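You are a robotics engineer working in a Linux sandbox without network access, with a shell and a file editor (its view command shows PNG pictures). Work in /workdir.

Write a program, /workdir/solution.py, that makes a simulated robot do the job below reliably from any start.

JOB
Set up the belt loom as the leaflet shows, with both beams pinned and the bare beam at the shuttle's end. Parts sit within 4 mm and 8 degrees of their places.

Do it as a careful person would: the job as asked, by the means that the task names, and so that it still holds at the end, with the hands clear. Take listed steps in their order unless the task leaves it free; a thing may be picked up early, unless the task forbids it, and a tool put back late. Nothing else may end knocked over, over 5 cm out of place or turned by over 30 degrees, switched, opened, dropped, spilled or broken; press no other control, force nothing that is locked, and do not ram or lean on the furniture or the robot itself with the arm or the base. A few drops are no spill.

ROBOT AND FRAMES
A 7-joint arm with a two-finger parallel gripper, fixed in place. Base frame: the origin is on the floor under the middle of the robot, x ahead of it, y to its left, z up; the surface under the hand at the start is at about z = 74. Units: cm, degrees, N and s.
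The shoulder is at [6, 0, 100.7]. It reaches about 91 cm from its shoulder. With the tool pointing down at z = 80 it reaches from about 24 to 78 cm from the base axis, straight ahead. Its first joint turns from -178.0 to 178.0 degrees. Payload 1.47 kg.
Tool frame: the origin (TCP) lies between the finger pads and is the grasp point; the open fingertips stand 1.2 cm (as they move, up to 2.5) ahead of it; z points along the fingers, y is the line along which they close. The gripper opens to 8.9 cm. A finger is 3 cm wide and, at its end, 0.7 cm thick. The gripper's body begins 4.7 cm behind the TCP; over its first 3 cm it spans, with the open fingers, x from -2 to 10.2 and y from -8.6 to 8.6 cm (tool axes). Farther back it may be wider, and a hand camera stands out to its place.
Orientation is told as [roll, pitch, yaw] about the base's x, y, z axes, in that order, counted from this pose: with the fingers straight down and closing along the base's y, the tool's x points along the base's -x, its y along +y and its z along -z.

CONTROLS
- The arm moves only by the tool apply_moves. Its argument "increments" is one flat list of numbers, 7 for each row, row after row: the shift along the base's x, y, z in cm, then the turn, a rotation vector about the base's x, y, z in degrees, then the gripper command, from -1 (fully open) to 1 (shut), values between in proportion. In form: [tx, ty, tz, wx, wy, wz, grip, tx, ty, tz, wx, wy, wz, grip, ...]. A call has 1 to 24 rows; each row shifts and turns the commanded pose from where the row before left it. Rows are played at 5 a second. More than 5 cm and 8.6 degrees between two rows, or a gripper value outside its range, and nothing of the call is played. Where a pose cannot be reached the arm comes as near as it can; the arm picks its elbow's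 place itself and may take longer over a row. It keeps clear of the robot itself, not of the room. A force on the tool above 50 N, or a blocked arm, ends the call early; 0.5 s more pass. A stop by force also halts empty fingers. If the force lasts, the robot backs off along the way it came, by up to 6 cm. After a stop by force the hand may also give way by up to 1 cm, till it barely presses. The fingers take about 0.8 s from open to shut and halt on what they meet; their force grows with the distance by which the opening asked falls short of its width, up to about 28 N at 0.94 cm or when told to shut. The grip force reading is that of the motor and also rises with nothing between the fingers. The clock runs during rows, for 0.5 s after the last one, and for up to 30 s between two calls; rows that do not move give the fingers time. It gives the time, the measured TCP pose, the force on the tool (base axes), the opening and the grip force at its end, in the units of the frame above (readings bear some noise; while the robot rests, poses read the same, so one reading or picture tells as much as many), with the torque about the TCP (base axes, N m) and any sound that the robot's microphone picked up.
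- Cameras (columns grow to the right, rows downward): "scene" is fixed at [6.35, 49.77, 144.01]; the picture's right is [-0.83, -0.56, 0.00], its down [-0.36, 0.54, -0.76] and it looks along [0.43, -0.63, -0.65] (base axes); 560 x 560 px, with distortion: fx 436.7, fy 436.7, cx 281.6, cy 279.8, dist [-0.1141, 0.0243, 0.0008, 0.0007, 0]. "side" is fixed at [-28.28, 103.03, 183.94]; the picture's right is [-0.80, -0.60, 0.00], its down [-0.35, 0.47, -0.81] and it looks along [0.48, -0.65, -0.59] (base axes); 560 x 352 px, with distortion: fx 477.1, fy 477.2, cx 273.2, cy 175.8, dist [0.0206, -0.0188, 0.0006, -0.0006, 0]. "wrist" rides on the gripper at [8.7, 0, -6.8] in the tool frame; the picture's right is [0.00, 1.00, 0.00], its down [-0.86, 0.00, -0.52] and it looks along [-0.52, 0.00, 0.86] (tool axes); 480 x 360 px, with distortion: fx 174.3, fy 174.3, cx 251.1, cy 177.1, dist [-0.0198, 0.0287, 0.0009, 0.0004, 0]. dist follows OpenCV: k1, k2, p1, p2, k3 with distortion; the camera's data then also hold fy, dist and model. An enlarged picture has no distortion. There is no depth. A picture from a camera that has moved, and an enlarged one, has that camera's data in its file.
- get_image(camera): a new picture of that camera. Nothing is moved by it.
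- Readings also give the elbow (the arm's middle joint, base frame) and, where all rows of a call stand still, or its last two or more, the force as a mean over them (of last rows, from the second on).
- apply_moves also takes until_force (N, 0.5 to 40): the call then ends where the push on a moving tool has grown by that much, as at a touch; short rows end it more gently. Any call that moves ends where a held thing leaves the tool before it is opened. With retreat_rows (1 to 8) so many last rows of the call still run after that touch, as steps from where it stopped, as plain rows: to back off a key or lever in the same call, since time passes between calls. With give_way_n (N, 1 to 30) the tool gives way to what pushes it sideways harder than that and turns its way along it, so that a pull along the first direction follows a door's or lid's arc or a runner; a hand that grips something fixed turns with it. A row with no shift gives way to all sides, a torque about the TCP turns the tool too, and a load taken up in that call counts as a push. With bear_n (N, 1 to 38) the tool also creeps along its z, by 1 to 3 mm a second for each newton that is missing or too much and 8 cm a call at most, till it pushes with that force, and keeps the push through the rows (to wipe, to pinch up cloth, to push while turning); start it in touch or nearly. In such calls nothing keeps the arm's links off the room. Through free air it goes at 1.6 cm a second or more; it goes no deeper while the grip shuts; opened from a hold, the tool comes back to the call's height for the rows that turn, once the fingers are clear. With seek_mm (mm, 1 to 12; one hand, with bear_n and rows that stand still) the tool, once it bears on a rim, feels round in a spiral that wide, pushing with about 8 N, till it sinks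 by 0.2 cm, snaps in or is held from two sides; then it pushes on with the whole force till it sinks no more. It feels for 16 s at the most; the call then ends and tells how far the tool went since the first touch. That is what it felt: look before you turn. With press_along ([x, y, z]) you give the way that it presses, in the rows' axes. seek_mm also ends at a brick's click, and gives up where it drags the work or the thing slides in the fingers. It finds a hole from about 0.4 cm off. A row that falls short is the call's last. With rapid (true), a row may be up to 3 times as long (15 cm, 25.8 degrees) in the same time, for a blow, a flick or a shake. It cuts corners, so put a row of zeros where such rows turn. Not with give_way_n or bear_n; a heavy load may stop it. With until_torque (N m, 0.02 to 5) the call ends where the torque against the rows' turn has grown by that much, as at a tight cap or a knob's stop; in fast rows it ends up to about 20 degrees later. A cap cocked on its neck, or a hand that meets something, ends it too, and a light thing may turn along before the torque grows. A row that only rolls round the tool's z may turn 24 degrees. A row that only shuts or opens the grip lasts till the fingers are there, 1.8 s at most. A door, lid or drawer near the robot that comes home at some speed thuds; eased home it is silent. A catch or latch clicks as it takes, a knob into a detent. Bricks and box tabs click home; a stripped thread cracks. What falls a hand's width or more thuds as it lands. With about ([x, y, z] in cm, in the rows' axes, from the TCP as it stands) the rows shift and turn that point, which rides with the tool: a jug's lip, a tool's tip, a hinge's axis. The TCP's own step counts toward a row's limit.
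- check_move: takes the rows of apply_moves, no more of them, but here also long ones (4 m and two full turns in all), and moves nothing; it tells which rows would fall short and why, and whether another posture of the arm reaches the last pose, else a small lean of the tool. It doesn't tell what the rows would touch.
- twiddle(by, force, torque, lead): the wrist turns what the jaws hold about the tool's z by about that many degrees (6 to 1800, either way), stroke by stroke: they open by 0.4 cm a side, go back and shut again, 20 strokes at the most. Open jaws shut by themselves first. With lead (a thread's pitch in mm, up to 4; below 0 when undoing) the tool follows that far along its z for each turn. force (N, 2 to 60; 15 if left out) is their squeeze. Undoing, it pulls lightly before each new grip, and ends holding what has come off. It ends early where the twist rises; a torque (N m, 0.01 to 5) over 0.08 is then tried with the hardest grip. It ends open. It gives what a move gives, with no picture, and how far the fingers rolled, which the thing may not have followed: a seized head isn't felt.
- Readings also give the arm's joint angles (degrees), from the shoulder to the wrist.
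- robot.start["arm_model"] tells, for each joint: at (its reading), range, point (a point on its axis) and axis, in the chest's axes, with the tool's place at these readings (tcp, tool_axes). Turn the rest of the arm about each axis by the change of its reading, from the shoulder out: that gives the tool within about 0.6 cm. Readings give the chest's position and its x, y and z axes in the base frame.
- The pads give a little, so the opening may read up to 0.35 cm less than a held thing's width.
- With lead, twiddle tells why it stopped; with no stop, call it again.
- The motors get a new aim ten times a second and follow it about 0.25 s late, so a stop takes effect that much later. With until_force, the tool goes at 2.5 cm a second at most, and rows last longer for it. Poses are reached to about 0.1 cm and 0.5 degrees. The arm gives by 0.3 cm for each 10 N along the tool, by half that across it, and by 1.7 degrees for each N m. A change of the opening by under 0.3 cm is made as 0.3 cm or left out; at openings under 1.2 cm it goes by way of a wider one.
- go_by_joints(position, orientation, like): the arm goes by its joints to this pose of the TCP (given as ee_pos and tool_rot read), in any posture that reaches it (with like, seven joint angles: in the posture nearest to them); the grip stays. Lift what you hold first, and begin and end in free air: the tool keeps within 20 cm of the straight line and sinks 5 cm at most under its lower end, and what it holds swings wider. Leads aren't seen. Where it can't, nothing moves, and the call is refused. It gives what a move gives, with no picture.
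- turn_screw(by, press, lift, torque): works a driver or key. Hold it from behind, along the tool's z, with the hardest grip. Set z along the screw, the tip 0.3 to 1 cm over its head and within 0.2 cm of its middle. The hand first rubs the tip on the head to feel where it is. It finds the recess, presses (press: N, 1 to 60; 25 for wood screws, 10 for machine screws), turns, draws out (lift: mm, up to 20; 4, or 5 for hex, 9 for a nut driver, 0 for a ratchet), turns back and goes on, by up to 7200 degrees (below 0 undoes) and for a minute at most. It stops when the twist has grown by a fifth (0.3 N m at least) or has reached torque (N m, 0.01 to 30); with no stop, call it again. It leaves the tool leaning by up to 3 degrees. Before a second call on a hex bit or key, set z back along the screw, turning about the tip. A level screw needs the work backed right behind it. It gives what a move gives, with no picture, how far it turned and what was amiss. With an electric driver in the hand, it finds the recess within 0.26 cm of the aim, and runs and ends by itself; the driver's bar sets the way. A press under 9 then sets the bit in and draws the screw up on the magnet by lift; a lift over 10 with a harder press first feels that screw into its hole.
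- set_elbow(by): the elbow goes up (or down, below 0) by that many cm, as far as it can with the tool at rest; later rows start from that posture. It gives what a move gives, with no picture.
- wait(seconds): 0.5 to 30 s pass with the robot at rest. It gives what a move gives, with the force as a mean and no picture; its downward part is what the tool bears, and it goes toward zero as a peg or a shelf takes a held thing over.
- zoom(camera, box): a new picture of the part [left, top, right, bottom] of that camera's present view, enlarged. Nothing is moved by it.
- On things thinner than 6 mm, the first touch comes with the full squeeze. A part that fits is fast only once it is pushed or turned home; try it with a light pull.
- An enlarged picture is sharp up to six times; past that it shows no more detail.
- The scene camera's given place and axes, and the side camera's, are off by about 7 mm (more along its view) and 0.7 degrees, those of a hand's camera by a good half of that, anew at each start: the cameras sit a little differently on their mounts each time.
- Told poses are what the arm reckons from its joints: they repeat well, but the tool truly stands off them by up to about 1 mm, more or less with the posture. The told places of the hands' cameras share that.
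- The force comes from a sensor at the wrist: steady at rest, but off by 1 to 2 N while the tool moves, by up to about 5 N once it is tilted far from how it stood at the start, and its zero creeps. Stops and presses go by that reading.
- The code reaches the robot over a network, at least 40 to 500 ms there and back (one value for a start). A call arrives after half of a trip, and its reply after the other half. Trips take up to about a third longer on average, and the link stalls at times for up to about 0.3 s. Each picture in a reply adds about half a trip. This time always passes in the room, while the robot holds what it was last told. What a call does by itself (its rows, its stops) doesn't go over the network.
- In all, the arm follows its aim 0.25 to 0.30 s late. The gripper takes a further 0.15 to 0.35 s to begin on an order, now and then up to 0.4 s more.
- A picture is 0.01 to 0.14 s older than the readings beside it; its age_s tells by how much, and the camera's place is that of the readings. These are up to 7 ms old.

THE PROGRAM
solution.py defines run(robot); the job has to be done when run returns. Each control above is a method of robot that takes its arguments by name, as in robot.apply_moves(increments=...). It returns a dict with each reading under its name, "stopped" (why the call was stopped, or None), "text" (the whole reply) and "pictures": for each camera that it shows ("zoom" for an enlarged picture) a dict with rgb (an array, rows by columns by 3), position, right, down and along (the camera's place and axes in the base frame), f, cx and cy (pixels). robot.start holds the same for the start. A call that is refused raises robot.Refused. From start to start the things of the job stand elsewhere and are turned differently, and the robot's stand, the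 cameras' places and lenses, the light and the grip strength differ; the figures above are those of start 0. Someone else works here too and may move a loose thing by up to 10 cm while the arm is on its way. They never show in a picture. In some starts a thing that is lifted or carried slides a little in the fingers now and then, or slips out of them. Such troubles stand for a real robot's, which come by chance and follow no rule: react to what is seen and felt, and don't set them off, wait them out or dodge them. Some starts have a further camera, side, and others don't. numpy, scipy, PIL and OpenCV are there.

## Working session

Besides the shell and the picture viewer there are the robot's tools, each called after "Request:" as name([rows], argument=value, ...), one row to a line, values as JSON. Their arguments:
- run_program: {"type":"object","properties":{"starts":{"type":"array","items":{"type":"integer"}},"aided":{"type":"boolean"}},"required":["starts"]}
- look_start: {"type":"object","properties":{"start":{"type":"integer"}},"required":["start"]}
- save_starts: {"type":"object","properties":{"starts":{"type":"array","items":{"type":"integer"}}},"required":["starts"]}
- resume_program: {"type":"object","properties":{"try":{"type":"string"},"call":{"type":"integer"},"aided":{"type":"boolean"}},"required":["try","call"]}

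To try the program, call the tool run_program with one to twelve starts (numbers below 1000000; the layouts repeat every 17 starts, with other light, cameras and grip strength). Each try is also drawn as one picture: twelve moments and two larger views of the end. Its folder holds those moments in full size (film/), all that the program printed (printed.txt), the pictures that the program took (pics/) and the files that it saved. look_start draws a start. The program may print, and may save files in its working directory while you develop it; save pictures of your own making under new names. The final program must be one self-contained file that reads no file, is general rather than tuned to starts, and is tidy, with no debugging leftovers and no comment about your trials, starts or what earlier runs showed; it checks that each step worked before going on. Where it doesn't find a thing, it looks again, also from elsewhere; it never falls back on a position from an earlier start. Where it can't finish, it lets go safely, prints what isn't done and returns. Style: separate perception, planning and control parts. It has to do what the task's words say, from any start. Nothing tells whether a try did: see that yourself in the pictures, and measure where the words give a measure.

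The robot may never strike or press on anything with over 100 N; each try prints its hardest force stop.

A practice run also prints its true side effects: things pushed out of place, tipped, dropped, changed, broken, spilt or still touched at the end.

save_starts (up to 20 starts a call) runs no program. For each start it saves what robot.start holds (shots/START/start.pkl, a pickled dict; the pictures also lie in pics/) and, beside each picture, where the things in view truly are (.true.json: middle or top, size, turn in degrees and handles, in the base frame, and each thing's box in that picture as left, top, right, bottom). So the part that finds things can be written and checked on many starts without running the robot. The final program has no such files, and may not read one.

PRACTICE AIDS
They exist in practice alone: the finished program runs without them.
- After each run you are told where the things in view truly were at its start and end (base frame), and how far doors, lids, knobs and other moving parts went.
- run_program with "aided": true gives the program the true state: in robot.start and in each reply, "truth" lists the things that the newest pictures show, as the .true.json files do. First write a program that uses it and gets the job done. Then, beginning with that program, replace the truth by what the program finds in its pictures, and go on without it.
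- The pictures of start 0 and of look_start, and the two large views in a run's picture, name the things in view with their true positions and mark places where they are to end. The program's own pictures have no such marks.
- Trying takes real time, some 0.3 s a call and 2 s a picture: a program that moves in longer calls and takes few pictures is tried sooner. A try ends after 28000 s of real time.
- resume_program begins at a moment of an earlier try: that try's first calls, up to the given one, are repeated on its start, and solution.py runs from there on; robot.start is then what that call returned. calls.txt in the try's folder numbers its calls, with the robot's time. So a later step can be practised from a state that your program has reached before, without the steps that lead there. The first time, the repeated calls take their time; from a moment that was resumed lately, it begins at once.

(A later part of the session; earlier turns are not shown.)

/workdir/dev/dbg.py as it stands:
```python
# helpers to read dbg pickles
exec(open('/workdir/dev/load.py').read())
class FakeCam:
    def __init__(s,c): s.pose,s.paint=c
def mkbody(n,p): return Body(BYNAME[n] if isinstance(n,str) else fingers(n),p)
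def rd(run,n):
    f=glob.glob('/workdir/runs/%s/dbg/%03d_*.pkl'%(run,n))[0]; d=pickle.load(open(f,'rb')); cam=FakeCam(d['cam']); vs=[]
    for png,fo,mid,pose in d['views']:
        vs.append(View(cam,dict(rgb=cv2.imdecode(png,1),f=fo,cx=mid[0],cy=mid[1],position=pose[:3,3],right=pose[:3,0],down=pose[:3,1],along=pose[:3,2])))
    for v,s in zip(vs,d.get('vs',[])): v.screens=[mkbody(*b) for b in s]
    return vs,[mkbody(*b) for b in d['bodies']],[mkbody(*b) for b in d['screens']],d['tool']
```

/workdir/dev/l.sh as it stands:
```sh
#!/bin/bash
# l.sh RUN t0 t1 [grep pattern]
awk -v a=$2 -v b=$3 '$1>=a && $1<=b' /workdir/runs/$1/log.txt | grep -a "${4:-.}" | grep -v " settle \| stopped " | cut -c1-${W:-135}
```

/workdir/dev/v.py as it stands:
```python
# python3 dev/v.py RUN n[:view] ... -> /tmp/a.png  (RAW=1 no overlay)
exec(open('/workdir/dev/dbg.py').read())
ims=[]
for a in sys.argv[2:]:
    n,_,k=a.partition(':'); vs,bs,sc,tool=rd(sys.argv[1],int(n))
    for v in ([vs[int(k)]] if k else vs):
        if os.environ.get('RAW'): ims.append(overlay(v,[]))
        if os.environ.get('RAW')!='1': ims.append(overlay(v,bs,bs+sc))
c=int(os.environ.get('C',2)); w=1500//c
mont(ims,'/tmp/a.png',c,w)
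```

```bash
cd /workdir; python3 dev/s.py 017 22 | cut -c1-260
```

```text
## 017_start55 1153 END real 1688 cpu 590
shu sho_~ sho_~ sho!*0 sho*0 sho^ {'found': 0.27, 'insp': 0.19, 'edge': 0.22, 'held': 0.66, 'base': 0.53}
  285 SETBACK the short post slipped out of the fingers
  357 SETBACK the short post is not where it was seen
  446 SETBACK no way was found to fit the short post
  497 SETBACK no way was found to fit the short post
  559 SETBACK no way was found to fit the short post
  622 SETBACK no way was found to fit the short post
  683 SETBACK no way was found to fit the short post
  746 SETBACK no way was found to fit the short post
  808 SETBACK no way was found to fit the short post
  869 SETBACK no way was found to fit the short post
  931 SETBACK no way was found to fit the short post
  999 SETBACK no way was found to fit the short post
  1059 SETBACK no way was found to fit the short post
  1120 SETBACK no way was found to fit the short post
## 017_start56 1804 END real 2211 cpu 547
shu sho sho_~ sho_~ sho_~ tal!*0 tal>T*0 tal tal red*0 red!*0 red*14 red*0 red*0 red bar pin!*0 pin pin>T*0 pin*0 pin>T*0 pin*0 pin*0 pin>T*0 pin*0 pin*0 pin*0 pin*0 {'found': 0.09, 'insp': 0.2, 'edge': 0.31, 'held': 0.14, 'base': 0.5}
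  297 SETBACK the tall post slipped out of the fingers
  470 SETBACK the red warp beam is not where it was seen
  552 SETBACK the red warp beam slipped out of the fingers
  788 SETBACK the red warp beam does not go in
  833 slid red [-0.74, 0.08, 4.72] 0.44>0.12
  833 slid red [-2.3, 1.21, 5.59] 0.14>0.12
  833 SETBACK the red warp beam cannot be made out between the fingers
  874 slid red [-0.16, -0.54, 4.52] 0.44>0.11
  874 slid red [-0.19, -0.68, 5.74] 0.34>0.11
  874 SETBACK the red warp beam cannot be made out between the fingers
  1049 SETBACK the pin slipped out of the fingers
  1127 SETBACK the pin is not where it was put
  1187 SETBACK the pin is not where it was seen
  1241 SETBACK the pin is not where it was seen
  1303 SETBACK the pin is not where it was seen
  1355 SETBACK the pin is not where it was seen
  1402 SETBACK the pin is not where it was seen
  1556 slid pin>T [0.03, 0.31, 5.92] 0.69>0.54
  1556 slid pin>T [0.19, -0.12, 3.01] 0.68>0.54
  1583 SETBACK the fingers did not get the pin
  1694 SETBACK the pin slipped out of the fingers
  1747 SETBACK the pin is not where it was seen
## 017_start57 1530 END real 1730 cpu 453
shu*0 {'found': 0.0, 'insp': 0.79, 'edge': 0.86, 'base': 0.79}
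  100 SETBACK the shuttle slipped out of the fingers
  224 SETBACK no way was found to fit the shuttle
  350 SETBACK no way was found to fit the shuttle
  471 SETBACK no way was found to fit the shuttle
  596 SETBACK no way was found to fit the shuttle
  734 SETBACK no way was found to fit the shuttle
  870 SETBACK no way was found to fit the shuttle
  999 SETBACK no way was found to fit the shuttle
  1132 SETBACK no way was found to fit the shuttle
  1258 SETBACK no way was found to fit the shuttle
  1385 SETBACK no way was found to fit the shuttle
  1517 SETBACK no way was found to fit the shuttle
## 017_start58 1841 END real 2284 cpu 586
shu!*0 shu sho>T*0 sho!*0 sho sho_~ sho^*0 sho>T*0 sho*0 sho*0 sho^*0 sho^*0 sho^*0 sho sho>T*0 sho_~ tal!*0 tal*0 tal_~ tal*0 tal*0 tal*0 tal*0 tal_~ red!*0 red red bar pin pin hed {'found': 0.25, 'insp': 0.02, 'edge': 0.16, 'base': 0.48, 'held': 0.57, '-fina
  90 SETBACK the shuttle slipped out of the fingers
  223 SETBACK the short post is not where it was seen
  290 SETBACK the short post slipped out of the fingers
  457 SETBACK the short post slipped out of the fingers
  538 SETBACK the short post slipped out of the fingers
  605 SETBACK the short post slipped out of the fingers
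  663 SETBACK the short post is not where it was seen
  730 SETBACK it found no way there; nothing moved
  776 SETBACK it found no way there; nothing moved
  820 SETBACK it found no way there; nothing moved
  988 slid sho [0.02, 0.14, 5.98] 0.86>0.77
  1049 SETBACK the tall post slipped out of the fingers
  1104 SETBACK the tall post is not where it was seen
  1230 SETBACK the tall post is not where it was seen
  1283 SETBACK the tall post is not where it was seen
  1349 SETBACK the arm was stopped on its way
  1425 slid tal [-0.33, -0.02, 10.08] 0.82>0.54
  1425 slid tal [-0.32, -0.02, 9.9] 0.83>0.54
  1491 SETBACK the red warp beam slipped out of the fingers
  1706 slid pin [-0.24, 0.11, -2.36] 0.81>0.77
  1816 slid hed [-0.1, 0.3, -1.57] 0.69>0.62
  1816 slid hed [-0.11, 0.31, -1.65] 0.69>0.62
## 017_start59 1601 END real 1938 cpu 449
shu sho!*0 sho sho_~ sho sho*0 sho tal*0 tal tal!*0 tal*0 tal>T*0 tal red bar pin!*0 pin*0 pin*0 pin pin>T*0 pin*0 red pin*0 pin*0 {'found': 0.06, 'insp': 0.0, 'edge': 0.0, 'held': 0.54, 'base': 0.53}
  134 SETBACK the short post slipped out of the fingers
  325 SETBACK the short post slipped out of the fingers
  391 slid sho [0.17, -0.23, -0.14] 0.89>0.85
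  426 slid tal [0.17, 0.27, 6.55] 0.54>0.49
  426 slid tal [-0.01, 2.12, -0.17] 0.81>0.49
  435 slid tal [0.02, 0.27, 0.17] 0.78>0.72
  474 SETBACK the tall post slipped out of the fingers
  537 slid tal [0.78, -0.6, 9.47] 0.86>0.58
  537 slid tal [0.77, -0.58, 9.68] 0.86>0.58
  715 SETBACK the pin slipped out of the fingers
  770 SETBACK the pin slipped out of the fingers
  829 SETBACK the pin slipped out of the fingers
  920 SETBACK the pin is not where it was put
  983 SETBACK the pin is not where it was seen
  1062 SETBACK a beam is out of its slots
  1092 SETBACK no way was found to fit the red warp beam
  1137 SETBACK no way was found to fit the red warp beam
  1362 SETBACK the pin is not where it was seen
  1464 SETBACK the pin is not where it was seen
  1581 SETBACK no way was found to fit the pin
## 017_start63 1968 END real 2470 cpu 650
shu sho_~ sho_~ sho!*0 sho^ sho tal tal!*0 tal^*0 tal red bar^ pin pin!*0 pin*0 pin*0 pin*0 pin*0 pin*0 {'found': 0.05, 'insp': 0.06, 'edge': 0.24, 'held': 0.74, 'base': 0.54}
  234 SETBACK the short post slipped out of the fingers
  428 SETBACK the tall post slipped out of the fingers
  480 SETBACK it found no way there; nothing moved
  706 SETBACK the pin slipped out of the fingers
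  852 SETBACK the pin is not where it was seen
  939 SETBACK the pin is not where it was seen
  990 SETBACK the pin is not where it was seen
  1128 SETBACK the pin is not where it was seen
  1239 SETBACK no way was found to fit the pin
  1362 SETBACK no way was found to fit the pin
  1491 SETBACK no way was found to fit the pin
  1614 SETBACK no way was found to fit the pin
  1742 SETBACK no way was found to fit the pin
  1864 SETBACK no way was found to fit the pin
  1966 SETBACK the pin is not where it was seen
```

```bash
cd /workdir && W=170 dev/l.sh 017_start57 60 225 | grep -av "truth \(short\|tall\|bras\|hed\|loom\|red\|bare\|post\|pin\|leaf\)" | head -50; ls runs/017_start57/dbg | head -8; RAW=1 C=3 python3 dev/v.py 017_start57 4:2 4:3 4:8
```

```text
74 calibrate [-0.09 0.12 0.67|-0.1 -0.2 -0.0] [50.55 6.70 75.30|-0.0 -0.0 -91.3] 0.78
74 ==== plan shuttle 0.30 [29.05 28.12 77.28|179.8 0.4 -34.3] [50.42 1.20 79.21|180.0 0.0 -1.3] 2.00 2.00 True
83 guess shuttle [29.04 28.08 75.22|-0.2 -0.1 -124.0] 0.79
83 inspect shuttle [29.04 28.08 75.22|-0.2 -0.1 -124.0] (0.01 -0.03 -0.01 -0.05 -0.17 0.23) 0.79 0.87
83 show 2 inspect
86 guess shuttle [29.08 28.08 75.22|-0.0 -0.1 -124.1] 0.79
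86 inspect shuttle [29.08 28.08 75.22|-0.0 -0.1 -124.1] (0.04 -0.00 -0.00 -0.08 -0.16 -0.03) 0.79 0.86
86 show 3 inspect
92 at pick (-0.00 -0.04 -0.01) (0.10 0.10 -0.10)
94 shut 2.81 (0.00 0.00 0.00)
100 SETBACK the shuttle slipped out of the fingers
107 truth weaving shuttle (34.20 32.20 75.10) 56.00 152
134 base (-0.01 -0.00 -0.04 0.04 0.01 -0.00) 0.81
134 kept ((loom  0.81) (leafl 0.79) (post  0.82) (pin r 0.71) (red w 0.64) (bare  0.69) (heddl 0.75) (tall  0.76) (tall  0.74) (short 0.63) (short 0.61) (short 0.65) (sho
134 guess shuttle [72.17 -12.10 75.50|-122.7 89.8 97.8] 0.08
134 spot shuttle 0.13 1 [72.17 -12.10 75.50|-122.7 89.8 97.8] 0.08
134 guess shuttle [50.37 1.52 77.11|-0.1 0.0 -79.1] 0.00
134 spot shuttle 0.00 1 [50.37 1.52 77.11|-0.1 0.0 -79.1] 0.00
134 guess shuttle [51.03 12.11 77.13|-0.0 -0.0 86.6] 0.00
134 spot shuttle -0.00 1 [51.03 12.11 77.13|-0.0 -0.0 86.6] 0.00
134 found shuttle [72.17 -12.10 75.50|-122.7 89.8 97.8] 0.08
134 show 4 survey
176 base (-0.00 -0.01 0.02 0.00 -0.00 0.05) 0.81
176 kept ((loom  0.81) (leafl 0.82) (post  0.83) (pin r 0.72) (red w 0.66) (bare  0.70) (heddl 0.73) (tall  0.71) (tall  0.72) (short 0.56) (short 0.58) (short 0.66) (sho
176 guess shuttle [50.51 12.00 77.16|-0.0 -0.0 82.9] 0.00
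176 spot shuttle 0.00 1 [50.51 12.00 77.16|-0.0 -0.0 82.9] 0.00
176 guess shuttle [50.37 1.44 77.14|-0.1 0.0 -80.8] 0.00
176 spot shuttle 0.00 1 [50.37 1.44 77.14|-0.1 0.0 -80.8] 0.00
176 found shuttle [50.51 12.00 77.16|-0.0 -0.0 82.9] 0.00
176 guess short post [41.33 33.50 77.72|0.2 -0.0 13.7] 0.45
176 guess short post [41.45 33.33 77.83|-0.1 -0.0 -94.2] 0.46
176 guess short post [41.23 33.29 77.79|-0.2 0.0 -130.6] 0.58
176 guess short post [41.48 33.65 77.73|0.8 -0.4 111.7] 0.46
176 guess short post [41.26 33.44 77.87|-0.1 -0.6 -11.9] 0.46
176 guess short post [41.18 33.29 77.81|-0.4 -0.3 133.8] 0.50
176 spot short post 0.75 6 [41.23 33.29 77.79|-0.2 0.0 -130.6] 0.58
176 guess short post [63.95 13.23 77.74|0.2 0.1 -29.7] 0.56
176 guess short post [64.02 13.27 77.70|0.2 -0.4 62.9] 0.46
176 guess short post [63.73 13.24 77.85|-0.2 -0.5 -73.6] 0.33
176 guess short post [63.96 13.15 77.86|-0.1 0.1 42.3] 0.42
176 guess short post [63.95 13.23 77.74|-0.2 -0.1 149.8] 0.56
176 guess short post [64.04 13.28 77.69|0.3 -0.0 57.7] 0.46
176 spot short post 0.65 6 [63.95 13.23 77.74|0.2 0.1 -29.7] 0.56
176 found short post [41.23 33.29 77.79|-0.2 0.0 -130.6] 0.58
176 found short post [63.95 13.23 77.74|0.2 0.1 -29.7] 0.56
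176 guess pin [48.12 -32.78 78.93|-0.1 -0.4 -83.9] 0.52
176 spot pin 0.36 1 [48.12 -32.78 78.93|-0.1 -0.4 -83.9] 0.52
176 guess pin [56.34 39.02 77.27|86.5 0.0 -3.0] 0.00
176 guess pin [55.39 36.80 77.28|86.5 -0.0 167.8] 0.00
176 spot pin 0.14 2 [55.39 36.80 77.28|86.5 -0.0 167.8] 0.00
001_survey.pkl
002_inspect.pkl
003_inspect.pkl
004_survey.pkl
005_survey.pkl
006_survey.pkl
007_survey.pkl
008_survey.pkl
```

View /tmp/a.png

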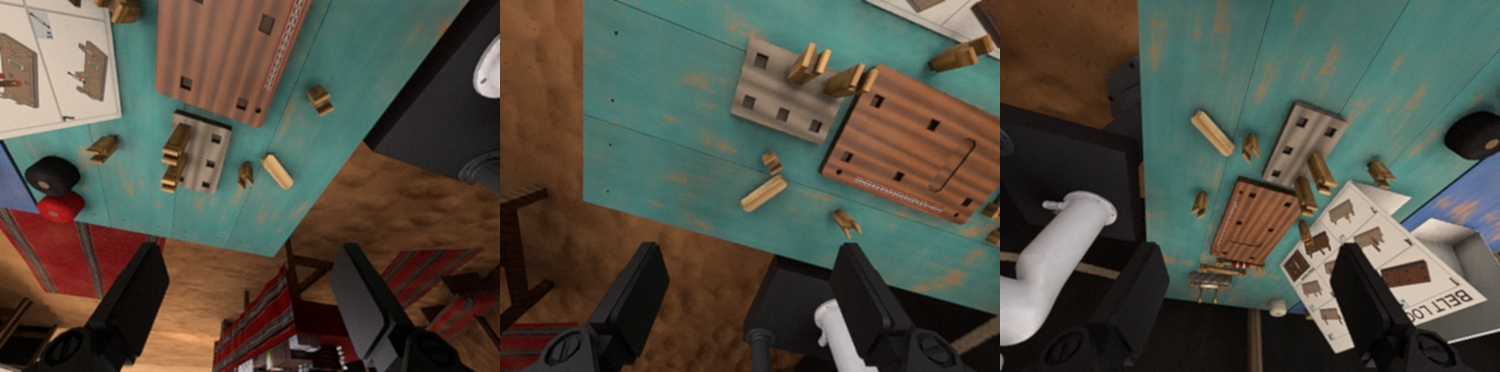

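```bash
cd /workdir && W=150 dev/l.sh 017_start58 195 830 "====\|SETB\|inspect s\|truth short\|shut\|found short\|at pick\|DROP\|detour" | grep -av "kept\|guess\|spot\|truth weav" | cut -c1-150
```

```text
223 inspect short post [41.44 9.28 75.31|-110.8 88.9 -153.8] (0.01 -0.13 -0.00 0.01 0.02 -2.28) 0.03 0.22
223 SETBACK the short post is not where it was seen
250 found short post [25.11 -1.55 77.85|0.0 0.1 19.7] 0.61
250 ==== plan short post 0.00 [61.47 24.05 80.05|-180.0 -0.4 35.6] [45.86 4.15 80.99|180.0 0.0 -1.2] 2.00 2.00 True
273 inspect short post [61.50 24.06 77.84|-0.0 0.0 -54.3] (0.02 0.00 -0.01 -0.26 0.29 0.14) 0.61 0.66
275 inspect short post [61.49 24.03 77.84|-0.3 0.0 -54.1] (-0.01 -0.03 -0.01 -0.17 0.24 0.17) 0.61 0.65
280 at pick (0.01 0.03 0.01) (-0.30 0.40 -0.10)
282 shut 2.49 (-0.20 0.20 -0.20)
287 DROP short post 0.18
290 SETBACK the short post slipped out of the fingers
296 truth short post (57.00 11.30 75.20) 115.00 90
316 found short post [57.04 11.33 75.36|15.5 89.3 -50.1] 0.73
316 found short post [30.91 -0.60 77.86|0.3 0.2 26.7] 0.58
316 ==== plan short post 1.32 [59.96 14.08 80.03|-179.8 -10.0 -31.9] [54.67 -23.05 80.98|180.0 -10.0 -1.2] 2.00 2.00 True
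338 inspect short post [60.16 13.93 77.84|-0.5 0.0 -123.0] (0.02 -0.05 -0.01 0.11 0.50 -1.11) 0.62 0.66
340 inspect short post [60.15 13.91 77.84|-0.7 -0.0 -122.9] (-0.01 -0.02 -0.00 0.04 0.19 0.05) 0.66 0.70
346 at pick (0.03 0.00 0.01) (0.00 -0.10 0.00)
348 shut 2.49 (0.70 -0.10 1.60)
375 truth short post (54.90 -23.10 78.80) -91.00 0
375 inspect short post [54.96 -23.13 78.85|-0.5 0.1 -91.3] (0.06 -0.02 0.10 0.04 0.61 0.01) 0.69 0.69
375 ==== plan short post 2.00 [30.92 -0.60 80.06|-179.8 -0.3 116.7] [45.87 4.09 81.03|-180.0 0.0 -1.2] 2.00 2.00 True
383 inspect short post [30.91 -0.56 77.84|-0.0 -0.1 22.9] (0.01 0.04 -0.02 -0.17 -0.38 -3.74) 0.67 0.72
384 inspect short post [30.92 -0.54 77.82|-0.3 -0.1 22.8] (0.01 0.02 -0.02 -0.20 -0.16 -0.18) 0.61 0.68
389 at pick (-0.01 -0.02 0.02) (-0.20 0.20 -0.20)
391 shut 2.49 (0.00 -0.10 0.20)
431 truth short post (45.60 4.20 78.80) -92.00 0
431 inspect short post [45.71 4.20 78.89|-0.5 -0.1 -92.4] (0.12 -0.05 0.17 0.89 1.74 -0.15) 0.67 0.68
431 ==== plan short post 3.01 [25.24 -1.91 80.00|179.8 -20.1 111.0] [45.62 -22.83 80.95|-180.0 -20.0 179.0] 2.00 2.00 True
434 detour
444 inspect short post [25.18 -1.52 77.87|-0.2 -0.2 18.7] (0.07 -0.00 -0.01 -0.30 -0.06 -2.20) 0.64 0.68
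446 inspect short post [25.16 -1.52 77.86|-0.5 -0.1 18.5] (-0.02 0.00 -0.01 -0.34 -0.09 -0.20) 0.70 0.73
451 at pick (-0.01 -0.05 -0.02) (-0.20 -0.50 -0.30)
453 shut 2.49 (-0.30 -0.30 -0.20)
457 SETBACK the short post slipped out of the fingers
464 truth short post (30.70 -15.00 75.10) -150.00 90
483 found short post [30.65 -15.03 75.16|89.9 -0.8 -150.5] 0.78
483 ==== plan short post 2.12 [30.18 -14.15 77.06|179.2 0.1 -60.5] [33.71 36.79 77.00|180.0 0.0 135.0] 2.00 2.00 False
520 inspect short post [30.70 -15.12 75.20|89.8 -0.7 -150.2] (0.05 -0.09 0.04 0.12 -0.05 0.28) 0.64 0.72
522 inspect short post [30.72 -15.15 75.19|89.9 -0.6 -150.2] (0.03 -0.03 -0.01 0.01 -0.08 0.02) 0.58 0.72
527 at pick (-0.02 0.04 0.03) (-0.10 -0.20 -0.30)
529 shut 2.52 (0.00 0.00 -0.20)
538 SETBACK the short post slipped out of the fingers
546 truth short post (34.50 34.30 75.10) 36.00 90
567 found short post [34.55 34.32 75.16|90.0 0.3 35.8] 0.73
567 ==== plan short post 15.72 [36.25 31.97 77.07|-179.6 -45.0 125.4] [43.28 -22.74 81.71|-180.0 45.1 179.0] 2.00 2.00 True
596 inspect short post [34.52 34.30 75.16|89.9 -0.1 36.2] (-0.03 -0.02 0.01 0.17 -0.34 0.41) 0.73 0.75
598 inspect short post [34.48 34.32 75.18|89.9 -0.2 36.1] (-0.04 0.02 0.02 0.04 -0.10 -0.10) 0.73 0.75
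602 at pick (-0.07 0.07 -0.01) (0.00 -0.10 -0.10)
604 shut 2.52 (0.10 -0.10 0.00)
605 SETBACK the short post slipped out of the fingers
635 found short post [34.55 34.25 75.17|90.3 0.2 37.0] 0.69
635 ==== plan short post 16.51 [36.31 31.92 77.06|-179.7 -45.3 126.8] [43.27 -22.76 81.70|180.0 45.1 179.0] 2.00 2.00 True
662 inspect short post [34.51 34.21 75.19|90.2 -0.0 37.9] (-0.04 -0.04 0.02 0.09 -0.24 0.87) 0.72 0.74
663 truth short post (35.10 28.00 75.10) 42.00 90
663 inspect short post [34.27 34.07 75.19|90.2 -0.0 31.4] (-0.24 -0.14 0.00 -0.02 0.02 -6.49) 0.02 0.16
663 SETBACK the short post is not where it was seen
692 found short post [35.14 28.06 75.16|90.1 -0.1 41.1] 0.74
692 ==== plan short post 17.93 [37.28 25.61 77.49|179.9 -30.1 131.2] [42.81 -22.76 82.02|179.9 60.1 178.8] 2.00 2.00 True
716 inspect short post [35.14 28.03 75.17|90.2 -0.2 41.7] (-0.00 -0.03 0.01 0.12 -0.08 0.61) 0.71 0.72
718 inspect short post [35.11 28.03 75.17|90.2 -0.2 41.7] (-0.03 -0.00 -0.00 0.02 0.04 -0.04) 0.76 0.77
723 at pick (-0.08 -0.01 0.04) (-0.10 -0.30 -0.10)
725 shut 2.52 (1.20 -0.60 2.00)
729 detour
730 SETBACK it found no way there; nothing moved
755 ==== plan short post 11.13 [42.15 42.06 109.03|180.0 11.9 71.9] [42.77 -22.75 82.08|-179.9 60.1 179.0] None 2.00 True
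755 detour
776 SETBACK it found no way there; nothing moved
799 ==== plan short post 11.12 [45.12 41.96 108.98|-179.9 11.9 90.0] [42.79 -22.74 82.10|-180.0 60.0 179.0] None 2.00 True
799 detour
820 SETBACK it found no way there; nothing moved
```

```bash
cd /workdir && awk '($1>=453 && $1<=457)||($1>=529 && $1<=538)||($1>=604&&$1<=605)||($1>=662&&$1<=663)' runs/017_start58/log.txt | grep -av "guess\|show" | cut -c1-170; grep -a "found short" runs/017_start58/log.txt | head -12; W=150 dev/l.sh 017_start58 1040 1430 "====\|SETB\|inspect t\|truth tall\|shut\|found tall\|DROP\|detour"; grep -a "stopped" runs/017_start58/log.txt | awk '$1>1340 && $1<1350'; grep -a show runs/017_start58/log.txt | awk '$1>1050 && $1<1350' | tr '\n' ' '
```

```text
453 shut 2.49 (-0.30 -0.30 -0.20)
457 stopped in row 5: the held thing left the tool; the commande (-0.20 -0.10 -0.20) [25.24 -1.96 95.97|179.9 -19.3 108.2]
457 SETBACK the short post slipped out of the fingers
529 shut 2.52 (0.00 0.00 -0.20)
536 truth-held (-0.19 0.01 0.06) 90
536 stranger 0.00
538 stopped in row 4: the held thing left the tool; the commande (0.10 -0.30 0.30) [33.76 36.72 86.13|-179.8 0.1 135.0]
538 SETBACK the short post slipped out of the fingers
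604 shut 2.52 (0.10 -0.10 0.00)
605 stopped in row 6: the held thing left the tool; the commande (-0.20 -0.20 -0.10) [36.18 32.05 80.36|179.6 -44.7 126.6]
605 SETBACK the short post slipped out of the fingers
662 inspect short post [34.51 34.21 75.19|90.2 -0.0 37.9] (-0.04 -0.04 0.02 0.09 -0.24 0.87) 0.72 0.74
663 truth short post (35.10 28.00 75.10) 42.00 90
663 inspect short post [34.27 34.07 75.19|90.2 -0.0 31.4] (-0.24 -0.14 0.00 -0.02 0.02 -6.49) 0.02 0.16
663 SETBACK the short post is not where it was seen
25 found short post [61.46 24.04 77.88|-0.1 -0.2 -56.3] 0.66
25 found short post [60.13 13.99 77.89|0.3 0.0 -122.6] 0.61
25 found short post [25.09 -1.54 77.86|0.2 -0.3 21.0] 0.60
25 found short post [30.91 -0.60 77.87|0.3 0.1 27.1] 0.57
116 found short post [30.88 -0.56 77.82|0.1 0.1 23.9] 0.54
116 found short post [41.42 9.41 75.32|-109.9 88.9 -150.6] 0.53
250 found short post [25.11 -1.55 77.85|0.0 0.1 19.7] 0.61
316 found short post [57.04 11.33 75.36|15.5 89.3 -50.1] 0.73
316 found short post [30.91 -0.60 77.86|0.3 0.2 26.7] 0.58
483 found short post [30.65 -15.03 75.16|89.9 -0.8 -150.5] 0.78
567 found short post [34.55 34.32 75.16|90.0 0.3 35.8] 0.73
635 found short post [34.55 34.25 75.17|90.3 0.2 37.0] 0.69
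1040 shut 2.49 (-0.30 -0.20 -0.10)
1046 DROP tall post 0.55
1049 SETBACK the tall post slipped out of the fingers
1056 truth tall post (47.70 2.80 82.20) 175.00 22
1076 kept ((loom  0.72) (leafl 0.80) (post  0.75) (pin r 0.69) (bare  0.70) (heddl 0.71) (tall  0.75) (shutt 0.47) (short 0.69) (short 0.51) (red w 0.
1076 found tall post [47.58 2.92 82.33|0.0 -0.4 -2.3] 0.48
1076 ==== plan tall post 0.00 [47.54 2.92 86.53|-179.6 0.0 -92.3] [45.32 -6.92 85.00|180.0 -0.1 -0.7] 2.00 2.00 True
1104 inspect tall post [47.37 2.74 82.32|0.1 -0.6 -2.9] (-0.21 -0.19 -0.01 0.09 -0.20 -0.59) 0.26 0.32
1104 SETBACK the tall post is not where it was seen
1130 kept ((loom  0.71) (leafl 0.80) (post  0.80) (pin r 0.68) (bare  0.72) (heddl 0.68) (tall  0.75) (shutt 0.49) (short 0.68) (short 0.52) (red w 0.
1130 found tall post [47.40 2.82 82.32|0.4 -0.0 -4.8] 0.34
1130 found tall post [68.78 -55.36 87.42|43.4 -12.6 -166.7] 0.55
1130 ==== plan tall post 0.80 [50.11 17.02 85.09|-179.7 0.2 -10.5] [45.32 -6.93 84.98|180.0 -0.0 -0.8] 2.00 2.00 True
1166 inspect tall post [50.13 17.03 80.91|0.4 -0.1 79.8] (0.03 -0.02 0.01 -0.24 0.20 0.37) 0.70 0.70
1168 inspect tall post [50.16 16.99 80.91|0.5 0.0 79.8] (0.03 -0.04 0.00 -0.06 0.11 -0.01) 0.67 0.68
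1176 shut 2.49 (-0.20 0.00 -0.10)
1221 truth tall post (45.30 -7.00 80.80) -91.00 0
1221 inspect tall post [45.36 -7.04 80.91|0.6 0.1 89.2] (0.02 0.01 0.14 -0.19 0.86 -0.04) 0.72 0.73
1221 ==== plan tall post 11.17 [68.70 -52.27 90.25|-159.5 51.6 119.6] [55.14 -7.00 85.10|179.9 10.0 -0.6] 2.00 2.00 True
1230 inspect tall post [69.10 -55.46 87.44|43.4 -12.5 -163.3] (0.32 -0.11 0.02 -0.03 -0.05 3.40) 0.26 0.32
1230 SETBACK the tall post is not where it was seen
1256 kept ((loom  0.73) (leafl 0.83) (post  0.83) (pin r 0.72) (bare  0.71) (heddl 0.67) (shutt 0.50) (short 0.67) (short 0.51) (short 0.68) (short 0.
1256 found tall post [45.69 2.23 82.33|0.2 0.4 -174.6] 0.53
1256 ==== plan tall post 0.80 [45.66 2.24 86.53|179.6 0.2 95.4] [54.84 -7.14 84.99|-180.0 -0.1 -0.7] 2.00 2.00 True
1283 inspect tall post [45.58 2.20 82.34|0.1 0.5 -179.0] (-0.11 -0.03 0.00 0.04 -0.07 -4.45) 0.29 0.32
1283 SETBACK the tall post is not where it was seen
1309 kept ((loom  0.72) (leafl 0.80) (post  0.77) (pin r 0.69) (bare  0.71) (heddl 0.72) (shutt 0.51) (short 0.70) (short 0.55) (short 0.63) (short 0.
1309 found tall post [50.91 53.23 79.84|-0.2 0.3 152.5] 0.25
1309 found tall post [47.58 2.87 82.29|3.0 -21.8 -9.1] 0.46
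1309 ==== plan tall post 3.54 [45.71 3.11 87.02|158.1 6.5 78.3] [55.06 -7.10 85.89|179.9 9.9 -0.6] 2.00 2.00 True
1345 inspect tall post [47.62 2.88 82.30|2.5 -22.6 -7.0] (0.04 0.01 0.00 -0.54 -0.74 1.91) 0.54 0.56
1346 inspect tall post [47.63 2.89 82.26|2.2 -22.9 -5.9] (0.01 0.01 -0.04 -0.37 -0.26 0.92) 0.61 0.63
1355 truth tall post (49.30 2.50 81.20) 173.00 45
1374 kept ((loom  0.72) (leafl 0.80) (post  0.84) (pin r 0.68) (bare  0.72) (heddl 0.70) (shutt 0.47) (short 0.68) (short 0.54) (short 0.66) (short 0.
1374 found tall post [47.11 2.71 82.33|-0.0 -0.9 -7.3] 0.27
1374 found tall post [49.52 2.59 81.06|-2.3 35.2 176.4] 0.56
1374 ==== plan tall post 7.86 [47.16 2.54 85.44|-178.1 -5.2 -2.5] [54.87 -7.73 85.72|-180.0 30.0 -90.6] 2.00 2.00 True
1410 inspect tall post [49.59 2.48 81.03|-2.3 35.1 169.9] (0.07 -0.12 -0.02 -0.04 0.05 -6.53) 0.57 0.57
1411 inspect tall post [49.58 2.49 81.02|-2.2 35.1 169.3] (-0.02 0.01 -0.02 -0.07 0.00 -0.65) 0.51 0.51
1418 shut 2.20 (-0.10 -0.30 -0.20)
1425 ==== plan tall post 6.91 [54.87 -7.74 90.76|-180.0 30.0 -90.5] [54.86 -8.88 85.40|-179.6 39.9 -90.1] None 2.00 True
1349 stopped in row 8: the force on the tool changed by as much a (0.10 -0.20 0.10) [45.66 3.13 89.86|157.0 6.9 80.5]
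1349 SETBACK the arm was stopped on its way
1076 show 58 survey 1104 show 59 inspect 1130 show 60 survey 1166 show 61 inspect 1168 show 62 inspect 1184 show 63 sight 1186 show 64 sight 1221 show 65 inspect 1230 show 66 inspect 1256 show 67 survey 1283 show 68 inspect 1309 show 69 survey 1345 show 70 inspect 1346 show 71 inspect 
```

```bash
cd /workdir && W=150 dev/l.sh 017_start56 455 650 "====\|SETB\|inspect r\|truth red\|truth-h\|shut\|found red\|DROP\|lowered\|entered\|sight \|held"|head -42; grep -a show runs/017_start56/log.txt | awk '$1>460 && $1<640 || $1>780&&$1<880' | tr '\n' ' '
```

```text
456 lowered (-0.03 0.02 -0.06) (-2.50 -0.80 0.70)
459 ==== plan red warp beam 0.00 [40.59 -26.43 76.86|-179.3 -0.2 -177.3] [54.17 9.12 82.73|179.9 -0.0 1.5] 2.00 2.00 True
470 truth red warp beam (43.50 -27.20 75.20) -86.00 0
470 inspect red warp beam [40.61 -26.88 75.26|35.1 89.3 -51.8] (0.02 -0.44 0.05 90.05 4.14 0.43) 0.35 0.53
470 SETBACK the red warp beam is not where it was seen
478 truth red warp beam (49.40 -28.60 75.20) -85.00 0
496 kept ((loom  0.81) (leafl 0.84) (post  0.89) (pin r 0.75) (bare  0.75) (heddl 0.74) (pin 0.79) (pin 0.73) (shutt 0.71) (short 0.78) (short 0.82) (
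496 found red warp beam [49.44 -28.57 75.19|0.1 -0.5 -85.2] 0.78
496 ==== plan red warp beam 35.70 [51.23 -28.40 77.39|-179.5 0.1 -175.2] [52.36 9.10 83.17|180.0 -0.0 1.7] 0.80 3.60 True
534 inspect red warp beam [49.40 -28.61 75.21|0.3 -0.3 -85.3] (-0.05 -0.04 0.02 0.18 -0.12 -0.07) 0.77 0.82
536 inspect red warp beam [49.36 -28.63 75.22|0.1 -0.2 -85.3] (-0.04 -0.02 0.01 0.05 0.18 -0.01) 0.73 0.81
542 shut 2.17 (-0.90 -0.40 0.10)
549 DROP red warp beam 0.76
552 SETBACK the red warp beam slipped out of the fingers
557 truth red warp beam (59.20 3.90 77.80) -109.00 180
577 kept ((loom  0.78) (leafl 0.80) (post  0.89) (pin r 0.73) (bare  0.77) (heddl 0.75) (pin 0.70) (pin 0.58) (shutt 0.69) (short 0.76) (short 0.78) (
577 found red warp beam [59.16 4.01 77.76|0.3 0.4 71.3] 0.77
577 ==== plan red warp beam 44.49 [61.98 3.07 79.61|179.5 32.3 -19.0] [57.12 9.24 82.84|-180.0 32.0 1.7] 0.80 3.60 True
614 inspect red warp beam [59.24 3.94 77.84|0.4 0.2 71.3] (0.08 -0.07 0.08 0.21 0.01 0.04) 0.75 0.82
616 inspect red warp beam [59.25 3.92 77.78|0.5 0.1 71.3] (0.01 -0.01 -0.06 0.15 0.08 -0.00) 0.77 0.84
622 shut 2.28 (-1.10 -0.80 0.20)
626 truth-held (-0.04 0.09 0.12) 175
628 truth-held (-0.09 0.03 0.15) 175
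628 held (-0.01 0.02 0.06 0.27 0.69 -0.13) 0.71 (-0.05 0.09 0.67) 0.72
628 truth-held (-0.08 0.10 0.10) 175
628 sight (-0.00 -0.02 6.20 0.35 -0.81 0.06) (0.00 0.00 0.00)
631 truth-held (-0.03 0.01 0.07) 176
631 held (0.00 -0.00 0.02 0.35 0.12 -0.26) 0.69 (-0.05 0.07 0.09) 0.71
631 truth-held (-0.03 0.01 0.05) 176
631 sight (-0.06 0.00 3.60 0.48 -0.60 -0.38) (0.00 0.00 0.00)
641 entered True (0.01 -0.00 2.44) (-1.00 -1.10 -0.50)
643 lowered (0.05 -0.02 1.16) (-1.40 -0.80 0.60)
645 truth-held (-0.02 0.02 0.06) 176
645 held (-0.03 0.01 0.01 0.41 -0.09 -0.39) 0.72 (-0.05 0.02 -0.13) 0.74
645 truth-held (0.01 0.00 0.05) 176
645 sight (-0.11 -0.02 3.63 0.70 -0.02 -0.41) (0.00 0.00 0.00)
650 entered True (-0.01 0.03 2.50) (-1.00 -0.90 -0.30)
470 show 44 inspect 496 show 45 survey 534 show 46 inspect 536 show 47 inspect 577 show 48 survey 614 show 49 inspect 616 show 50 inspect 628 show 51 sight 631 show 52 sight 781 show 65 sight 811 show 66 survey 833 show 67 sight 858 show 68 survey 874 show 69 sight 
```

```bash
cd /workdir && W=140 dev/l.sh 017_start56 1045 1420 "====\|SETB\|inspect p\|truth bra\|truth-h\|shut\|found pin \[\|DROP\|lowered\|entered\|sight (\| held\|show" | grep -av "kept\|truth-held"| head -50
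```

```text
1046 DROP pin 0.15
1049 SETBACK the pin slipped out of the fingers
1054 truth brass pin (53.60 -40.90 79.00) -3.00 100
1073 found pin [53.81 -41.38 78.20|86.7 -0.0 10.0] 0.41
1073 show 83 survey
1073 ==== plan pin 1.29 [59.51 -43.60 83.96|180.0 -9.5 -3.5] [46.12 9.08 84.70|-180.0 -10.0 -28.4] 2.00 2.00 True
1090 inspect pin [59.76 -43.70 78.89|-0.4 0.1 -78.5] (-0.00 -0.09 0.01 -0.01 -0.05 -0.05) 0.58 0.73
1090 show 84 inspect
1092 inspect pin [59.76 -43.70 78.90|-0.3 0.0 -78.4] (0.00 0.00 0.01 -0.06 -0.07 0.11) 0.65 0.77
1092 show 85 inspect
1097 shut 1.56 (-0.40 -0.40 0.30)
1105 held (0.06 0.01 0.03 -0.06 0.32 -0.00) 0.64 (0.05 0.05 0.54) 0.64
1105 show 86 inspect
1105 show 87 sight
1105 sight (0.12 -0.06 10.24 -0.31 -0.53 -0.16) (-0.04 -0.40 2.52)
1109 held (-0.01 -0.02 -0.04 0.09 0.24 0.03) 0.66 (0.05 -0.13 0.07) 0.67
1109 show 88 inspect
1109 show 89 sight
1109 sight (-0.11 -0.34 7.61 -0.07 -0.26 -0.15) (-0.04 -0.42 2.57)
1116 entered True (-0.02 -0.01 6.48) (-0.60 -1.00 0.00)
1116 show 90 inspect
1124 lowered (-0.03 0.01 0.10) (-0.30 -0.70 1.00)
1127 truth brass pin (46.50 9.10 80.80) -116.00 11
1127 inspect pin [46.59 9.07 79.80|-0.6 -0.6 -104.0] (0.06 0.00 -0.01 -0.54 0.74 -0.01) 0.21 0.33
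1127 show 91 inspect
1127 SETBACK the pin is not where it was put
1151 found pin [53.70 -41.20 78.28|86.6 0.0 12.0] 0.39
1151 found pin [46.05 9.07 79.65|-0.3 -0.1 -89.3] 0.34
1151 found pin [53.70 -41.44 79.74|-134.3 -36.4 -135.9] 0.49
1151 show 92 survey
1151 ==== plan pin 1.77 [54.39 -44.42 80.18|-180.0 3.4 102.0] [38.00 28.71 76.55|180.0 3.5 90.0] 3.60 2.00 False
1185 inspect pin [53.63 -41.08 78.26|86.6 0.0 12.2] (-0.07 0.13 -0.02 0.07 0.02 0.19) 0.51 0.60
1185 show 93 inspect
1187 inspect pin [53.59 -41.02 78.27|86.6 0.0 12.4] (-0.04 0.06 0.01 0.01 0.00 0.19) 0.38 0.45
1187 show 94 inspect
1187 SETBACK the pin is not where it was seen
1214 found pin [53.56 -41.11 78.21|86.6 0.0 13.5] 0.27
1214 found pin [54.89 -45.77 78.31|86.1 0.0 -169.7] 0.22
1214 found pin [47.70 9.97 81.60|20.3 -21.2 -38.9] 0.40
1214 found pin [53.67 -41.18 79.05|-115.7 -54.3 -147.2] 0.39
1214 show 95 survey
1214 ==== plan pin 2.99 [45.70 9.78 86.84|178.4 -9.0 9.7] [46.93 9.70 85.21|-180.0 20.0 61.3] 2.00 2.00 True
1241 inspect pin [47.88 9.85 81.59|20.2 -21.2 -40.5] (0.18 -0.12 -0.00 -0.05 0.04 -1.55) 0.30 0.40
1241 show 96 inspect
1241 SETBACK the pin is not where it was seen
1266 found pin [49.50 0.78 77.18|86.4 0.0 -1.1] 0.09
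1266 found pin [53.47 -40.86 80.17|108.4 30.1 23.5] 0.47
1266 show 97 survey
1266 ==== plan pin 5.25 [53.76 -45.01 82.14|-166.5 15.9 -76.0] [38.00 29.30 77.95|180.0 -3.5 -90.0] 2.00 2.00 False
1303 inspect pin [53.45 -40.98 80.15|108.5 30.1 23.3] (-0.02 -0.11 -0.02 0.05 0.01 -0.22) 0.30 0.38
```

```bash
cd /workdir && W=140 dev/l.sh 017_start59 712 1100 "====\|SETB\|inspect [pr]\|truth [br]\|shut\|found pin \[\|found red\|lowered\|sight (" | grep -av "kept\|truth-held"| head -60; RAW=1 C=3 python3 dev/v.py 017_start56 89:0 90:0 91:0 94:0
```

```text
715 SETBACK the pin slipped out of the fingers
742 found pin [44.71 -49.21 78.90|-0.7 -0.6 -109.0] 0.63
742 ==== plan pin 0.00 [38.79 -47.34 83.90|-179.9 0.5 70.2] [29.27 8.16 84.79|-180.0 -0.1 117.8] 2.00 2.00 True
761 inspect pin [38.78 -47.38 78.80|-0.0 -0.4 -109.8] (0.01 -0.01 -0.00 0.04 -0.06 0.02) 0.70 0.81
763 inspect pin [38.76 -47.37 78.82|-0.0 -0.3 -109.7] (-0.02 0.01 0.02 0.11 -0.02 0.04) 0.70 0.77
769 shut 1.59 (-0.20 0.10 0.30)
770 SETBACK the pin slipped out of the fingers
800 found pin [38.72 -47.30 78.86|-0.2 -0.2 -108.0] 0.56
800 ==== plan pin 0.00 [38.75 -47.29 83.96|-179.9 0.3 42.0] [29.28 8.18 84.80|180.0 -0.1 132.8] 2.00 2.00 True
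820 inspect pin [38.73 -47.36 78.86|-0.2 -0.2 -108.0] (0.01 -0.06 -0.00 0.00 -0.06 -0.03) 0.68 0.78
821 inspect pin [38.75 -47.33 78.86|-0.1 -0.2 -107.9] (0.02 0.03 0.01 -0.00 -0.07 0.08) 0.75 0.81
828 shut 1.55 (-0.20 0.10 0.50)
829 SETBACK the pin slipped out of the fingers
858 found pin [38.73 -47.30 78.88|-0.0 -0.4 -107.2] 0.61
858 ==== plan pin 0.00 [38.75 -47.26 83.98|179.7 0.3 27.8] [29.28 8.17 84.81|180.0 -0.0 162.8] 2.00 2.00 True
877 inspect pin [38.72 -47.32 78.87|-0.1 -0.4 -107.3] (-0.01 -0.02 -0.01 0.10 0.03 -0.04) 0.65 0.78
879 inspect pin [38.72 -47.31 78.88|-0.1 -0.3 -107.2] (-0.00 0.01 0.00 0.03 -0.02 0.07) 0.70 0.82
887 shut 1.59 (-0.10 0.00 0.40)
894 inspect red warp beam [37.07 7.87 81.04|0.1 14.2 -91.6] (-0.06 0.04 0.03 -0.13 -0.20 0.45) 0.79 0.84
894 sight (-0.07 0.01 10.24 0.02 0.29 0.07) (-0.04 -0.42 2.50)
899 inspect red warp beam [37.09 7.90 81.06|0.2 14.4 -91.4] (0.02 0.00 0.01 0.22 -0.14 0.05) 0.75 0.82
899 sight (-0.02 -0.46 7.65 0.12 0.36 0.05) (-0.02 -0.43 2.48)
908 inspect red warp beam [37.10 7.89 81.01|0.3 14.6 -91.4] (0.01 -0.02 -0.05 0.25 -0.11 -0.04) 0.70 0.85
917 lowered (-0.00 -0.10 0.27) (0.00 0.30 -0.10)
920 truth brass pin (29.30 7.00 81.20) -6.00 105
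920 inspect pin [29.17 8.13 79.67|-0.0 -1.3 27.7] (-0.12 0.04 -0.29 0.88 -1.22 -0.07) 0.05 0.20
920 SETBACK the pin is not where it was put
949 found pin [27.59 6.98 77.27|86.4 -0.0 168.4] 0.20
949 found pin [29.24 6.75 80.82|137.1 35.8 -138.0] 0.51
949 ==== plan pin 50.58 [28.41 6.36 84.70|163.3 36.5 99.8] [55.00 -33.68 77.59|180.0 -3.5 90.0] 3.60 2.00 False
983 inspect pin [29.27 6.79 80.82|137.2 35.9 -145.7] (0.03 0.03 0.00 0.04 -0.09 -7.70) 0.20 0.28
983 SETBACK the pin is not where it was seen
1010 found pin [27.28 5.47 77.29|86.5 -0.0 179.1] 0.22
1010 found pin [44.70 -50.03 78.76|11.8 4.1 159.1] 0.40
1010 ==== plan pin 1.71 [44.84 -49.20 83.95|179.9 2.1 -6.7] [29.28 8.18 84.81|180.0 -0.1 147.8] 3.60 2.00 True
1041 inspect pin [44.63 -49.20 78.85|-2.1 -0.6 -111.9] (-0.02 -0.01 0.00 0.11 0.00 -0.19) 0.61 0.68
1042 inspect pin [44.63 -49.18 78.86|-2.1 -0.4 -112.3] (-0.01 0.02 0.00 0.16 -0.00 -0.42) 0.71 0.77
1048 shut 1.59 (-0.30 -0.10 0.50)
1056 inspect red warp beam [37.10 7.92 81.08|-0.4 75.9 -92.2] (-0.00 0.09 0.08 61.31 -1.41 -0.15) 0.81 0.86
1056 sight (0.07 -0.06 10.28 -0.18 -0.25 -0.36) (-0.04 -1.17 1.69)
1062 SETBACK a beam is out of its slots
1092 found pin [27.40 7.32 77.29|86.4 0.0 177.7] 0.19
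1092 found pin [29.48 7.22 81.41|171.8 -63.0 105.8] 0.37
1092 SETBACK no way was found to fit the red warp beam
```

View /tmp/a.png

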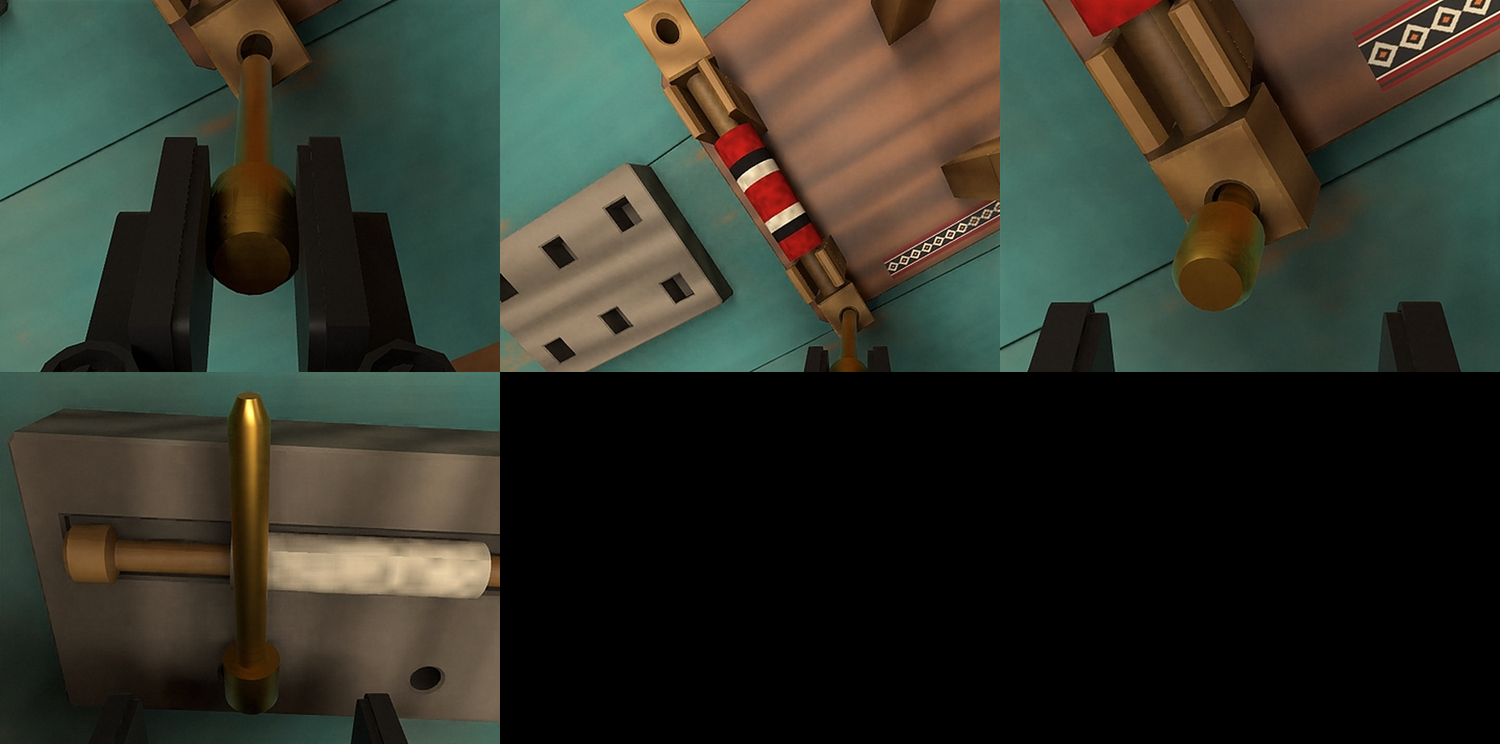

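```bash
cd /workdir && awk '($1>=894 && $1<=920)||($1>=769 && $1<=770)||($1>=828&&$1<=829)' runs/017_start59/log.txt | grep -av "guess\| base\|inspect red" | cut -c1-170; echo; awk '($1>=1109 && $1<=1127)' runs/017_start56/log.txt | grep -av "guess\| base" | cut -c1-170; echo;  for f in runs/0{09,11,17}_*/log.txt; do grep -a " inspect \(red\|bare\)" $f | awk -F'[][|]' '{split($2,a," ");split($3,b," "); split($1,c," "); if(a[3]>80.5) printf "%s%d ",substr(c[3],1,1),b[2]} END{print ""}'; done
```

```text
769 shut 1.59 (-0.20 0.10 0.30)
770 stopped in row 6: the held thing left the tool; the commande (0.10 0.10 0.20) [38.74 -47.38 86.90|-179.9 0.1 70.3]
770 SETBACK the pin slipped out of the fingers
828 shut 1.55 (-0.20 0.10 0.50)
829 stopped in row 6: the held thing left the tool; the commande (0.10 0.20 0.10) [38.76 -47.29 87.44|-179.6 0.3 41.8]
829 SETBACK the pin slipped out of the fingers
894 truth-held (0.06 -0.02 -0.04) 0
894 held (0.03 0.01 0.01 0.04 0.27 0.01) 0.76 (-0.01 0.08 0.63) 0.77
894 truth-held (0.03 -0.03 -0.06) 0
894 show 73 inspect
894 show 74 sight
894 sight (-0.07 0.01 10.24 0.02 0.29 0.07) (-0.04 -0.42 2.50)
899 truth-held (0.01 -0.03 -0.02) 0
899 held (0.05 0.04 0.03 0.04 0.17 0.00) 0.77 (0.04 0.05 0.29) 0.77
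899 truth-held (-0.04 -0.06 -0.04) 0
899 show 75 inspect
899 show 76 sight
899 sight (-0.02 -0.46 7.65 0.12 0.36 0.05) (-0.02 -0.43 2.48)
906 settle 3 (0.00 -0.03 -0.06 -0.38 0.10 0.04)
908 entered True (-0.08 0.11 6.49) (0.20 0.30 -0.10)
908 truth-held (-0.02 -0.13 -0.11) 0
908 show 77 inspect
917 lowered (-0.00 -0.10 0.27) (0.00 0.30 -0.10)
920 truth brass pin (29.30 7.00 81.20) -6.00 105
920 inspect pin [29.17 8.13 79.67|-0.0 -1.3 27.7] (-0.12 0.04 -0.29 0.88 -1.22 -0.07) 0.05 0.20
920 show 78 inspect
920 check [-13.37 -7.80 4.67|-0.2 0.2 120.0]
920 SETBACK the pin is not where it was put

1109 truth-held (0.01 -0.01 -0.12) 0
1109 held (-0.01 -0.02 -0.04 0.09 0.24 0.03) 0.66 (0.05 -0.13 0.07) 0.67
1109 truth-held (0.07 0.10 -0.07) 0
1109 inspect red warp beam [54.13 9.08 81.03|-0.7 14.6 -88.5] (-0.00 -0.01 0.02 -0.26 0.15 0.06) 0.83 0.85
1109 show 88 inspect
1109 show 89 sight
1109 sight (-0.11 -0.34 7.61 -0.07 -0.26 -0.15) (-0.04 -0.42 2.57)
1114 settle 2 (-0.02 -0.01 -0.01 -0.28 0.19 -0.11)
1116 entered True (-0.02 -0.01 6.48) (-0.60 -1.00 0.00)
1116 truth-held (0.06 0.01 -0.00) 0
1116 inspect red warp beam [54.12 9.09 80.99|-0.4 16.0 -88.5] (-0.01 0.01 -0.04 1.41 -0.24 -0.08) 0.84 0.86
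1116 show 90 inspect
1124 lowered (-0.03 0.01 0.10) (-0.30 -0.70 1.00)
1127 truth brass pin (46.50 9.10 80.80) -116.00 11
1127 inspect pin [46.59 9.07 79.80|-0.6 -0.6 -104.0] (0.06 0.00 -0.01 -0.54 0.74 -0.01) 0.21 0.33
1127 show 91 inspect
1127 check [-13.52 -7.83 4.50|-0.0 0.1 -15.1]
1127 SETBACK the pin is not where it was put

r14 b-14 r14 r14 r14 b-14 b-14 b-14 r-1 b0 
r-14 b5 r-14 r-15 r-15 b8 b8 b7 r2 b2 
r14 b4 r14 r15 r14 b5 b5 b5 r0 b-1 
r3 b14 r4 r4 r4 b14 b14 b14 r0 b1 
r-1 b0 r0 r-1 r0 b0 b0 b1 r-2 b1 
r0 b0 r0 r0 r1 b-4 b-1 b-1 r-2 b-1 

r-5 b11 r-6 r-6 r-6 b11 b11 b12 r0 b0 
r14 b-9 r14 r14 r15 b-10 b-10 b-10 r0 b0 
r-14 b-14 r-9 r-13 r-14 b-14 b-14 b-14 r0 b1 
r14 b-14 r15 r15 r14 b-14 b-15 b-14 r-1 b0 

r-1 
r10 b-14 r11 r11 r11 b-14 b-14 b-15 r0 b-1 
r12 b1 r12 r13 r13 b0 b0 b0 r0 b0 
r3 b-13 r4 r4 r3 b-14 b-15 b-15 r-1 b-1 
r-14 b4 r-15 r-14 r-14 b6 b6 b6 r0 b0 

r13 b13 r14 r14 r16 

r49 r49 r49 r0 b-14 r1 r1 r8 b-14 b-14 b-14 r0 b0 
r14 b14 r14 r14 r14 r75 r75 r75 r0 
r4 b-10 r4 r3 r5 
```

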